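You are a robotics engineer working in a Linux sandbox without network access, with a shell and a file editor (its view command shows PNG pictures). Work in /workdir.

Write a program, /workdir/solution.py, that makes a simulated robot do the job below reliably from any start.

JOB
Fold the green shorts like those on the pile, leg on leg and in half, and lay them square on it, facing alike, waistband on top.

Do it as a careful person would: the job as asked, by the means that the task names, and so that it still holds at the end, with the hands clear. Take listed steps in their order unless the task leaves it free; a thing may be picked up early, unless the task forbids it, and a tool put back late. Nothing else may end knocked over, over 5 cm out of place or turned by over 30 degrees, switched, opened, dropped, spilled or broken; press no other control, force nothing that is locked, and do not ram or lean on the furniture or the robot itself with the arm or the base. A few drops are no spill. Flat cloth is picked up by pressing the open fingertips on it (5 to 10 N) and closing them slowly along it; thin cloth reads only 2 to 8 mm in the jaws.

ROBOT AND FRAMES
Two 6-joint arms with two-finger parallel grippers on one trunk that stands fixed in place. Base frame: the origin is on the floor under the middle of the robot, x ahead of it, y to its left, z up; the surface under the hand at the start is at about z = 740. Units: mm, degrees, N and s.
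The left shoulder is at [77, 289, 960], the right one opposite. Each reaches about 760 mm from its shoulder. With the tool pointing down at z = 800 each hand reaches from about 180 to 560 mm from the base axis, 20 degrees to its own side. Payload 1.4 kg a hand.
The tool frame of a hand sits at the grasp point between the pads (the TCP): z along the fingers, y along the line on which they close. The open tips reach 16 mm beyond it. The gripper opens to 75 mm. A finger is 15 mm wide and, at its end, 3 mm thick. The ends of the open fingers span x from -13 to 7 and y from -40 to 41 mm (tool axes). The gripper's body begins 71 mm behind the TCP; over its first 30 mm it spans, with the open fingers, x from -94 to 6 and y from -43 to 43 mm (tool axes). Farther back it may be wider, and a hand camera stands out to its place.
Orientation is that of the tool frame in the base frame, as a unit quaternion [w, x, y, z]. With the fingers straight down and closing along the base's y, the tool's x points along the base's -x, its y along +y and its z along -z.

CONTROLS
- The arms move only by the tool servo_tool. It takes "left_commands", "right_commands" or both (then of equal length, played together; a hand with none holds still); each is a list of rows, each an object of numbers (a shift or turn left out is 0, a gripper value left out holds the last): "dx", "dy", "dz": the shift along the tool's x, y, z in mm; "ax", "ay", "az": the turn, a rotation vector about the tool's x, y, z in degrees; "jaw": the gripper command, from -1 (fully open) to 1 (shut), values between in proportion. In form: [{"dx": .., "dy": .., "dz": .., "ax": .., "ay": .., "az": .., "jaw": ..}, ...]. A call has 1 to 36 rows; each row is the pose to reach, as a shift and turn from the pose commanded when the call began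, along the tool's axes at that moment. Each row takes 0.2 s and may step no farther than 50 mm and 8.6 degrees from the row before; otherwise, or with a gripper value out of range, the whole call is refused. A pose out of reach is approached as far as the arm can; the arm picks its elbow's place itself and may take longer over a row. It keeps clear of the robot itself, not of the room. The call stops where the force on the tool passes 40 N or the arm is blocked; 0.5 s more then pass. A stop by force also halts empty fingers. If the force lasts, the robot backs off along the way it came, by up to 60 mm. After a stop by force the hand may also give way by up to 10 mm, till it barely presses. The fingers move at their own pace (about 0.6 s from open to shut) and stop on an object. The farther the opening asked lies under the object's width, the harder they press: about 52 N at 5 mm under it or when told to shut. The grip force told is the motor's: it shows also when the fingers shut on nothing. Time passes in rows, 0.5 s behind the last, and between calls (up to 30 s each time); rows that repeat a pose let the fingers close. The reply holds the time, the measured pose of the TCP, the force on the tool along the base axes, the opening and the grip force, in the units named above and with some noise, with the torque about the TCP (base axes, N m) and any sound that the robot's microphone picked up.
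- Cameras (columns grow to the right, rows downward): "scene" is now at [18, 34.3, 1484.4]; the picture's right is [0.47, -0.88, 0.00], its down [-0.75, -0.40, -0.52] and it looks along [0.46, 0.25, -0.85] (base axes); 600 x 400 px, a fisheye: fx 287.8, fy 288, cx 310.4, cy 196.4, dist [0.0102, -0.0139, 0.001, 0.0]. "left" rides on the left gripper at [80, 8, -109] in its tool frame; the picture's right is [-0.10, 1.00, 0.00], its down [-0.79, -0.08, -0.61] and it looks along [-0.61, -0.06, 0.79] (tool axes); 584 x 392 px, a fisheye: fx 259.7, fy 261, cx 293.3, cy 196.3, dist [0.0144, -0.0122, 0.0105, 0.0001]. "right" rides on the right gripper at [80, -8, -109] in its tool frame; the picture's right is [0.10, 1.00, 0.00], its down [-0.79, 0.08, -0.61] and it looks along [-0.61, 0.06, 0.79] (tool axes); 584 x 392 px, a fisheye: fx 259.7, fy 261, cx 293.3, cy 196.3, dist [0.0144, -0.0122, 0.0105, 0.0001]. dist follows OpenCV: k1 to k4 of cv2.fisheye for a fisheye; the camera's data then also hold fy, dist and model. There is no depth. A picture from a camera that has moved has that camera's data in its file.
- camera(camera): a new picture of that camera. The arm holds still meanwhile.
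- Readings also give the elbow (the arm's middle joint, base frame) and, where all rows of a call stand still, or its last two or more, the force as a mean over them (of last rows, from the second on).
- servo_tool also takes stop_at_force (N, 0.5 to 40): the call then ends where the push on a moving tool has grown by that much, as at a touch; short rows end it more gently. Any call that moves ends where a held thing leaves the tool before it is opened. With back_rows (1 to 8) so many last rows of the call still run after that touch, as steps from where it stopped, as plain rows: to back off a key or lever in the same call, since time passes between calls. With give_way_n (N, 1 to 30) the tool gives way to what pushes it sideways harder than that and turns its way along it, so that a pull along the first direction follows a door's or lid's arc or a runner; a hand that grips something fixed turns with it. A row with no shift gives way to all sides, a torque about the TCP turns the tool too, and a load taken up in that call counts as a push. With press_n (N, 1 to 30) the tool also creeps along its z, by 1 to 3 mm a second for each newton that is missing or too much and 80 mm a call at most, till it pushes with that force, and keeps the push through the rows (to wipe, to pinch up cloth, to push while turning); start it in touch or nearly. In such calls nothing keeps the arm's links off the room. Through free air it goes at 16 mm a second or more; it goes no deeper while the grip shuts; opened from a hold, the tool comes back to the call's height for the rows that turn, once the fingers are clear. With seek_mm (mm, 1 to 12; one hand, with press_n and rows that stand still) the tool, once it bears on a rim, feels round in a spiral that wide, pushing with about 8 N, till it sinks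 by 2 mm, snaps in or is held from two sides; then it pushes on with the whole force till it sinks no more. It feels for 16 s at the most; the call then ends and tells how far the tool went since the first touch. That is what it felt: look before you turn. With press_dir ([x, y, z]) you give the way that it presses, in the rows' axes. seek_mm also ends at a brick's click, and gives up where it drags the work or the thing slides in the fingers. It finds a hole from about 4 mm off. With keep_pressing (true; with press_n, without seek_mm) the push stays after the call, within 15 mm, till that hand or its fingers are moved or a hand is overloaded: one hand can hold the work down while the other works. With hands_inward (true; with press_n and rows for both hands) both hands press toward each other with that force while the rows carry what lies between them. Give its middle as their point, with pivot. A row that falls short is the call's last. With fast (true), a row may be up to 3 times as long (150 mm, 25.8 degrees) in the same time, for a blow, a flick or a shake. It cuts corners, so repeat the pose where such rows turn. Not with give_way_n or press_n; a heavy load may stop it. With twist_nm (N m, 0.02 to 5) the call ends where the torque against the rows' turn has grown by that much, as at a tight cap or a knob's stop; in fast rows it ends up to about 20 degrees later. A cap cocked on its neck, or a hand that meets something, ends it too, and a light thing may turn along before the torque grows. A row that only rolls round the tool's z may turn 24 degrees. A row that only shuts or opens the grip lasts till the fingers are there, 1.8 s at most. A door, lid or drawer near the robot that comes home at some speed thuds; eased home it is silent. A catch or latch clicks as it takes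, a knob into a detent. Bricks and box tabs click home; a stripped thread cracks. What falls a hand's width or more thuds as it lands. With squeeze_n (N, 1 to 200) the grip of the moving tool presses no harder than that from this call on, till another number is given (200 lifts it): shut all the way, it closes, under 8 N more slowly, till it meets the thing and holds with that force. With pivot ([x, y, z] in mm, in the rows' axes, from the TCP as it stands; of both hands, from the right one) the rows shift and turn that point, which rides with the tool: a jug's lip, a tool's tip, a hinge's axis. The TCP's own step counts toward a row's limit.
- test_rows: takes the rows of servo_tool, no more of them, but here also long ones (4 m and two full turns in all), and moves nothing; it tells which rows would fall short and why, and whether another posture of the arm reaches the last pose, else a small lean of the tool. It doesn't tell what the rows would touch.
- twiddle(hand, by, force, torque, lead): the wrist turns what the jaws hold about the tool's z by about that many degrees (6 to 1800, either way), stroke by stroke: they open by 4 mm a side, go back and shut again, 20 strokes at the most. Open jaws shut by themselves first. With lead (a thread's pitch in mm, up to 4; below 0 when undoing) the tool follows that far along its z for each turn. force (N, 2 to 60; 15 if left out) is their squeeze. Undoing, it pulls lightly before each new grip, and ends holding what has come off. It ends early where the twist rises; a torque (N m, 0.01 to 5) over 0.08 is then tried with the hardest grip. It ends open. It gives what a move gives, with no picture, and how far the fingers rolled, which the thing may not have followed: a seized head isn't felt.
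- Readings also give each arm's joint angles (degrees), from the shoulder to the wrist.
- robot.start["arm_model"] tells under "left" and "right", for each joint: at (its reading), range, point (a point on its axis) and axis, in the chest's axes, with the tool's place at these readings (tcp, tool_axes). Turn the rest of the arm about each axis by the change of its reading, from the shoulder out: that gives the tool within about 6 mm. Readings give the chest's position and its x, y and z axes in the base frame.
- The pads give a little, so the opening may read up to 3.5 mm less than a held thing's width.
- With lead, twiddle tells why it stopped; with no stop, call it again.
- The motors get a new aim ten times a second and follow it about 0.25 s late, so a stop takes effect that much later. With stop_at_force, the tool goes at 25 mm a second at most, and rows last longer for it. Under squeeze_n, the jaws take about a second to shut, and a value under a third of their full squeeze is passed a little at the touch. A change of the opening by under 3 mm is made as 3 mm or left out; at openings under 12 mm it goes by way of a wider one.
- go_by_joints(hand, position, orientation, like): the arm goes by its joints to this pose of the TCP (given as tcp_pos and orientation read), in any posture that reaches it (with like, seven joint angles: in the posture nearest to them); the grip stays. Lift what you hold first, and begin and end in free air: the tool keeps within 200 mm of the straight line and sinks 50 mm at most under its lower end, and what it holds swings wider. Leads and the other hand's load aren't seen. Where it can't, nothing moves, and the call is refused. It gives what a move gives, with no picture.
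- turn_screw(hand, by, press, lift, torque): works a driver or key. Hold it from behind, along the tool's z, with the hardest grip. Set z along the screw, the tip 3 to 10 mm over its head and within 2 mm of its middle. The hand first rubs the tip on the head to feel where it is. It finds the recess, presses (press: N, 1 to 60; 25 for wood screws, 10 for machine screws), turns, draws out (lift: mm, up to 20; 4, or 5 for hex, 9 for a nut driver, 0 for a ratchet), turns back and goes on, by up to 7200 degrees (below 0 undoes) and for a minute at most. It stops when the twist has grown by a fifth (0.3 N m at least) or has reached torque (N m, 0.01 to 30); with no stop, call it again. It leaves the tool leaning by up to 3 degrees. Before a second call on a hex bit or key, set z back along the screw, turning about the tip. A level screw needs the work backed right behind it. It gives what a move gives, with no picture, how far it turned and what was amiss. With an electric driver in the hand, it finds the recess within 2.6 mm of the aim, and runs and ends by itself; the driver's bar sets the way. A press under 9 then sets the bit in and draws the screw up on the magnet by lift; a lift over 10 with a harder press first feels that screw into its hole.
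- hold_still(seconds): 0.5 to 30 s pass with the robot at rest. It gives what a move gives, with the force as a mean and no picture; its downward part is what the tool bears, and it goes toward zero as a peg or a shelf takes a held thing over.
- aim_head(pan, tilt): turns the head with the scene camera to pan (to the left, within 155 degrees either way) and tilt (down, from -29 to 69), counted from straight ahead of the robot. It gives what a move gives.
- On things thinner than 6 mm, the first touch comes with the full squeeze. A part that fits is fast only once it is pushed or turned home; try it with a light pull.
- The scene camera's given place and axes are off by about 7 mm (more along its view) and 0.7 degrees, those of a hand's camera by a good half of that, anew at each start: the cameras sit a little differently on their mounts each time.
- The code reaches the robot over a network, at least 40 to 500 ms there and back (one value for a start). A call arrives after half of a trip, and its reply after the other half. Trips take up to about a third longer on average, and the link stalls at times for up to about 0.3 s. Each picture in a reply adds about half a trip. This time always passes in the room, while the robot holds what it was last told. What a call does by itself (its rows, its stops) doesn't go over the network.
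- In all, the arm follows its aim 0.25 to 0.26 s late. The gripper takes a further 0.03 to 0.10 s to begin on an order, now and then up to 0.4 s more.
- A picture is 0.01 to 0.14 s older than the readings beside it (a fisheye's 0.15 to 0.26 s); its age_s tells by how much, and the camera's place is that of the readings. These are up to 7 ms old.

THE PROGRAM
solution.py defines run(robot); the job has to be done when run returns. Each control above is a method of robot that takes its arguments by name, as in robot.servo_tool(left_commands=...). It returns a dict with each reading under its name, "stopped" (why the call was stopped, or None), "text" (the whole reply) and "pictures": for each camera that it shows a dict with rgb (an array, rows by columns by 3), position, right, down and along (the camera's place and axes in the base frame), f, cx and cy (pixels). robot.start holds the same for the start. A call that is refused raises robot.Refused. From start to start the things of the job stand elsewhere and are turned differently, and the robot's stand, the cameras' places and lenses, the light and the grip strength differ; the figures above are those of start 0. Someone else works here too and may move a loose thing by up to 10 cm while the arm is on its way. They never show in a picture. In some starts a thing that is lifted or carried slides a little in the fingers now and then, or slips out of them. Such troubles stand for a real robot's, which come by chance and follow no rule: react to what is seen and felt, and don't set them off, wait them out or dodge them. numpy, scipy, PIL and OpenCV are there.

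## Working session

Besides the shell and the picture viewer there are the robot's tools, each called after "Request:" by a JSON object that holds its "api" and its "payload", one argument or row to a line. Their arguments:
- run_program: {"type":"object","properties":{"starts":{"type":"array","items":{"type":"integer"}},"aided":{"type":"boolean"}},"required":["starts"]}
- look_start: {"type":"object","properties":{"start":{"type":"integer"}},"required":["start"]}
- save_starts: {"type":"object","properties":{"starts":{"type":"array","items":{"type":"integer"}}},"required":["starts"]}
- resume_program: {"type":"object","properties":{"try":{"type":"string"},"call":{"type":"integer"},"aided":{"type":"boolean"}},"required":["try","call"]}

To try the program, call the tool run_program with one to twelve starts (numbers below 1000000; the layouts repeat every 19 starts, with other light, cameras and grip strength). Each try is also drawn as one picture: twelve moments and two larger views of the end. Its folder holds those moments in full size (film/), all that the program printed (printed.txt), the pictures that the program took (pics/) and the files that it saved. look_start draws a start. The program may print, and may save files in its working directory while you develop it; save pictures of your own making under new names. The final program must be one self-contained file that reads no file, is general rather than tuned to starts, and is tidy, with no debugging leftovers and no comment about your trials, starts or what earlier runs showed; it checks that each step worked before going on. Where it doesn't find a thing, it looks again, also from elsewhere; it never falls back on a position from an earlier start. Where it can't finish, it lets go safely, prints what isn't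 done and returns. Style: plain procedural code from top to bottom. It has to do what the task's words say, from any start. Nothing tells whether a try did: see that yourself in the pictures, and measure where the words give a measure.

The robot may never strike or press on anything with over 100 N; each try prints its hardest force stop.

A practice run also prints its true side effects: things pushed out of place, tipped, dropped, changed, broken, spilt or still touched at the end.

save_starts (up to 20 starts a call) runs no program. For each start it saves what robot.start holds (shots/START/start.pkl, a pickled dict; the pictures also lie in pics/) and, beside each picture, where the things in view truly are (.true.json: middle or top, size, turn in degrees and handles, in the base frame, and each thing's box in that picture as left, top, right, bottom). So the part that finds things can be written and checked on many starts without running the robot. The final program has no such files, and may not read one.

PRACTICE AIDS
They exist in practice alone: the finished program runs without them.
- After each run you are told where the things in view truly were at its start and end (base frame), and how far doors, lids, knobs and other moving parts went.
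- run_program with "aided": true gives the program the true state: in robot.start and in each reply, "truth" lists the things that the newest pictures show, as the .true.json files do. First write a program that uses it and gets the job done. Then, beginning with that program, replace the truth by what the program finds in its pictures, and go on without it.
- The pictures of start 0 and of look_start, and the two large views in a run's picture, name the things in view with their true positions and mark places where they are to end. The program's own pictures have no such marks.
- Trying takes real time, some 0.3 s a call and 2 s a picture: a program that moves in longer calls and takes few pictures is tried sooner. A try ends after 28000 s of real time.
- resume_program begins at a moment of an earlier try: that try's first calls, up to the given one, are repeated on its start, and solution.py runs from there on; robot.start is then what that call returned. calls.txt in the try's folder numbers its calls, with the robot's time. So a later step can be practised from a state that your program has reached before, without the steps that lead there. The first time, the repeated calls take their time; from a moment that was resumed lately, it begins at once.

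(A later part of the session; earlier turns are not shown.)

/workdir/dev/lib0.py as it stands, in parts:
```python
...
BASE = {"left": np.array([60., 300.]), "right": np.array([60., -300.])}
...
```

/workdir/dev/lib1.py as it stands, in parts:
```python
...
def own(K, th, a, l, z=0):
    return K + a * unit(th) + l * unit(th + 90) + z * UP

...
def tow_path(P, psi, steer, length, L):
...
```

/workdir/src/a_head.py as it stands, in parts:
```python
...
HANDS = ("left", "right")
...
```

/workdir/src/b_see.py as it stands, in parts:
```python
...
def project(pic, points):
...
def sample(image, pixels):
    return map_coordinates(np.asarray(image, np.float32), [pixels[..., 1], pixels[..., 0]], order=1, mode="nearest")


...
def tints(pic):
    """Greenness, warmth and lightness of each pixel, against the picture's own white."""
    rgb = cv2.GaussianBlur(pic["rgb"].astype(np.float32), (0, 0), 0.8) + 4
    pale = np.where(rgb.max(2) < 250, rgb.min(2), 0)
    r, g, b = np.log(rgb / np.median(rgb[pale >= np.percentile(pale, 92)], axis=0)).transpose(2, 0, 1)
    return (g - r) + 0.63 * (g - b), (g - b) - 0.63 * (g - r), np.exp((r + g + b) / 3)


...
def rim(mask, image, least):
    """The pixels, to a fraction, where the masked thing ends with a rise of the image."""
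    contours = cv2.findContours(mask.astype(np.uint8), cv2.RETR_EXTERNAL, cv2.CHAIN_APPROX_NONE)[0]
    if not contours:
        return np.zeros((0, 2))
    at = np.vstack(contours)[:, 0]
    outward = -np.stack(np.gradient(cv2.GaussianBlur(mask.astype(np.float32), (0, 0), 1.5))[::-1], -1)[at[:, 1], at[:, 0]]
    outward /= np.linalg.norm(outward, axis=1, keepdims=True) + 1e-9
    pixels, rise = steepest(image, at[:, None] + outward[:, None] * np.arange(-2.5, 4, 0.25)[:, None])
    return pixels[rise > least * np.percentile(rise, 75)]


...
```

View /workdir/dev/a.png

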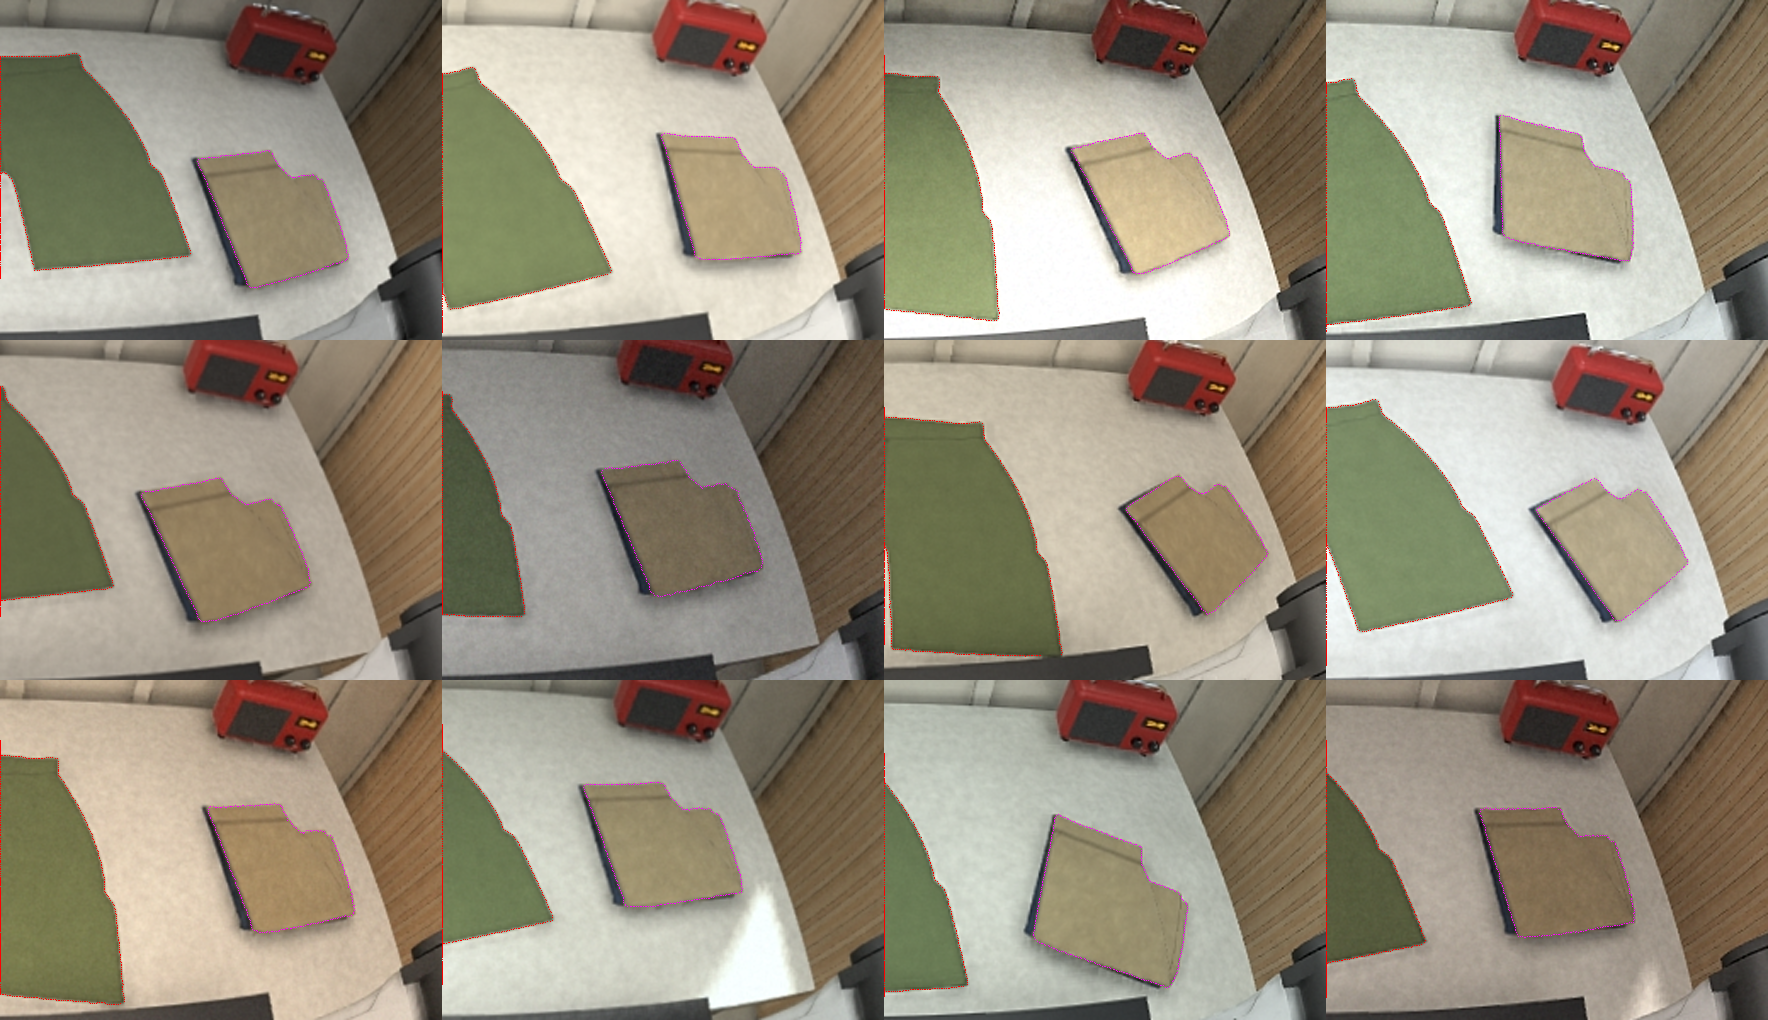

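```bash
cd /workdir; sed -i 's/cv2.RETR_EXTERNAL/cv2.RETR_LIST/' src/b_see.py; cat > dev/p2.py <<'E'
import pickle,glob
exec(open('src/a_head.py').read()); exec(open('src/b_see.py').read())
np.set_printoptions(suppress=True,precision=1,linewidth=200)
def pose(r, hand):
    w, x, y, z = r[hand + "_orientation"]
    return np.array(r[hand + "_tcp_pos"], float), Rotation.from_quat([x, y, z, w]).as_matrix()
for h in HANDS:
  out=[]
  for s in range(19):
    st=pickle.load(open(f'shots/{s}/start.pkl','rb'))
    pic=st['pictures'][h]; p,R=pose(st,h)
    _,_,light=tints(pic)
    o=[]
    for side in (-1,1):
        X,Y=np.meshgrid(np.arange(25,-25,-.5),side*39+np.arange(-12,12,.25),indexing='ij')
        v=sample(light,project(pic,p+np.stack([X,Y,0*X+16],-1)@R.T))
        dark=v<0.5*(np.percentile(v,3)+np.percentile(v[:15],20))
        i=np.argmax(dark.sum(1)>=8)
        o+=[X[i,0],Y[i+2][dark[i+2]].mean()]
    out.append(o)
  out=np.array(out); print(h,'x',(out[:,0]+out[:,2])/2,'\n y',(out[:,1]+out[:,3])/2,'\n sep',out[:,3]-out[:,1], 'skew',out[:,0]-out[:,2])
E
python3 dev/p2.py
```

```text
left x [ 5.5  4.   5.2 -0.2  1.8  7.   6.8 -0.2  6.   6.2  4.5  7.   7.5  8.   7.  -1.8  3.5  9.8  9.5] 
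 y [ 1.2 -5.5 -1.8  0.7  3.1  0.1  0.8 -0.8 -2.1 -5.1 -5.1 -6.7  2.4  0.6  1.4  0.8 -2.9  1.2  3.4] 
 sep [81.5 77.8 82.8 79.1 79.9 74.6 81.2 77.6 73.1 75.8 79.5 82.1 77.  78.2 80.4 82.6 82.2 82.5 82.9] skew [ 0.   0.   0.5  0.5  1.5  0.   1.5  0.5  0.   0.5  0.   1.   0.  -1.   0.  -0.5  0.   0.5  0. ]
right x [ 3.5  2.2  8.5  7.5  1.8  9.2  9.8  4.2 16.8  4.5  6.2  1.2  2.8  7.   4.2  1.5  3.8  7.   6.8] 
 y [-2.2 -7.  -1.5  0.6  0.9 -0.1 -3.7  0.9  6.1  4.7  0.1 -3.2  2.4 -3.7 -0.7  0.6 -2.4  0.6 -0.8] 
 sep [78.8 79.  79.8 81.9 81.1 78.8 84.9 78.5 69.6 80.4 80.4 77.9 77.8 79.4 77.1 77.  83.2 77.5 77.1] skew [-1.  -0.5  0.   0.   1.5 -0.5 -1.5 -0.5 16.5  0.   0.5 -0.5  0.5 -1.   0.5  0.   0.5  0.  -0.5]
```

```bash
cd /workdir; cat > dev/tw.py <<'E'
exec(open('dev/lib0.py').read()); exec(open('dev/lib1.py').read())
np.set_printoptions(suppress=True,precision=0,linewidth=200)
piles=[(399,-588,12),(385,-619,8),(407,-653,-2),(420,-612,13),(368,-527,5),(426,-542,-13),(395,-586,-14),(420,-514,13),(448,-529,9),(405,-728,26),(424,-669,25),(433,-636,4),(364,-491,-22),(440,-484,-3),(440,-690,-25),(440,-480,-25)]
im=np.full((4*400,4*400,3),255,np.uint8)
def plan(P, psi, Pf, psif, L=220., most=48.):
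    d = np.linalg.norm(Pf - P)
    n = 12
    def res(v):
        way = tow_path(P, psi, v[:-1], v[-1], L)
        far = [max(0, np.linalg.norm(p - BASE["right"]) - 560) for p, _ in way]
        return np.r_[way[-1][0] - Pf, 4 * (way[-1][1] - psif), v[:-1] * 0.04*np.linspace(1,4,n), np.diff(v[:-1]) * 0.05, far]
    s = least_squares(res, np.r_[np.zeros(n), d], bounds=([-most] * n + [0], [most] * n + [2000]), x_scale=[10] * n + [50])
    return tow_path(P, psi, s.x[:-1], s.x[-1], L), s.x
for i,(x,y,th) in enumerate(piles):
    c=np.array([x,y,0.]); Pf=own(c,th,-135,-100)[:2]
    way,v=plan(np.array([335.,-160]),19-132,Pf,th-132,most=58)
    print((x,y,th),v,way[-1][0]-Pf,round(way[-1][1]-th+132,1))
    px=lambda p:(int(i%4*400+(100-p[1])/2.5),int(i//4*400+(950-p[0])/2.5))
    def box(c,th,col): cv2.polylines(im,[np.array([px(own(c,th,a,l)) for a,l in((139,158),(139,-40),(70,-158),(-139,-130),(-139,158))])],True,col,1)
    box(c,th,(0,0,255)); cv2.circle(im,px((800,-650)),40,(0,0,180),2); cv2.circle(im,px((60,-300)),5,(0,0,0),2)
    for k,(p,psi) in enumerate(way):
        cv2.circle(im,px(p),2,(255,0,0),-1)
        if k%3==2: box(own(np.r_[p,0],psi+132,135,100),psi+132,(0,150,0))
cv2.imwrite('dev/a.png',im)
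E
python3 dev/tw.py
```

```text
(399, -588, 12) [ 58.  58.  38.  12.  -6. -17. -23. -25. -26. -27. -26. -26. 676.] [-0. -0.] 0.2
(385, -619, 8) [ 58.  58.  36.   9.  -9. -19. -24. -26. -27. -27. -27. -26. 718.] [-0. -0.] 0.2
(407, -653, -2) [ 58.  58.  48.  17.  -9. -24. -32. -35. -36. -35. -33. -31. 828.] [-0. -0.] 0.2
(420, -612, 13) [ 58.  58.  40.  14.  -5. -16. -22. -25. -27. -27. -27. -26. 708.] [-0. -0.] 0.2
(368, -527, 5) [ 58.  58.  43.  14.  -9. -22. -28. -31. -32. -32. -32. -31. 631.] [-1. -0.] 0.3
(426, -542, -13) [ 58.  58.  58.  43.  -1. -31. -44. -51. -53. -51. -48. -43. 831.] [-0. -0.] 0.1
(395, -586, -14) [ 58.  58.  58.  28.  -9. -32. -42. -47. -47. -45. -42. -37. 851.] [-0. -0.] 0.1
(420, -514, 13) [ 58.  58.  53.  25.  -1. -17. -25. -30. -32. -32. -32. -31. 616.] [-1. -0.] 0.3
(448, -529, 9) [ 58.  58.  58.  36.   4. -18. -30. -36. -38. -39. -38. -37. 679.] [-1. -0.] 0.3
(405, -728, 26) [ 52.  35.  18.   5.  -3.  -7. -10. -11. -11. -12. -11. -10. 721.] [-16.  34.] 0.1
(424, -669, 25) [ 58.  44.  23.   7.  -3.  -9. -12. -14. -14. -15. -15. -15. 698.] [-7. 13.] 0.1
(433, -636, 4) [ 58.  58.  50.  20.  -6. -21. -29. -33. -34. -34. -33. -31. 792.] [-0. -0.] 0.2
(364, -491, -22) [ 58.  58.  58.  36. -10. -38. -51. -56. -57. -54. -49. -43. 797.] [-1. -0.] 0.1
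(440, -484, -3) [ 58.  58.  58.  53.   9. -25. -41. -49. -52. -52. -50. -46. 721.] [-1. -1.] 0.2
(440, -690, -25) [ 58.  58.  58.  40. -44. -39. -34. -30. -28. -27. -56. -58. 992.] [-17.   9.] 5.2
(440, -480, -25) [ 58.  58.  58.  58.   1. -42. -49. -58. -58. -58. -58. -58. 849.] [-14.  -6.] 2.6
```

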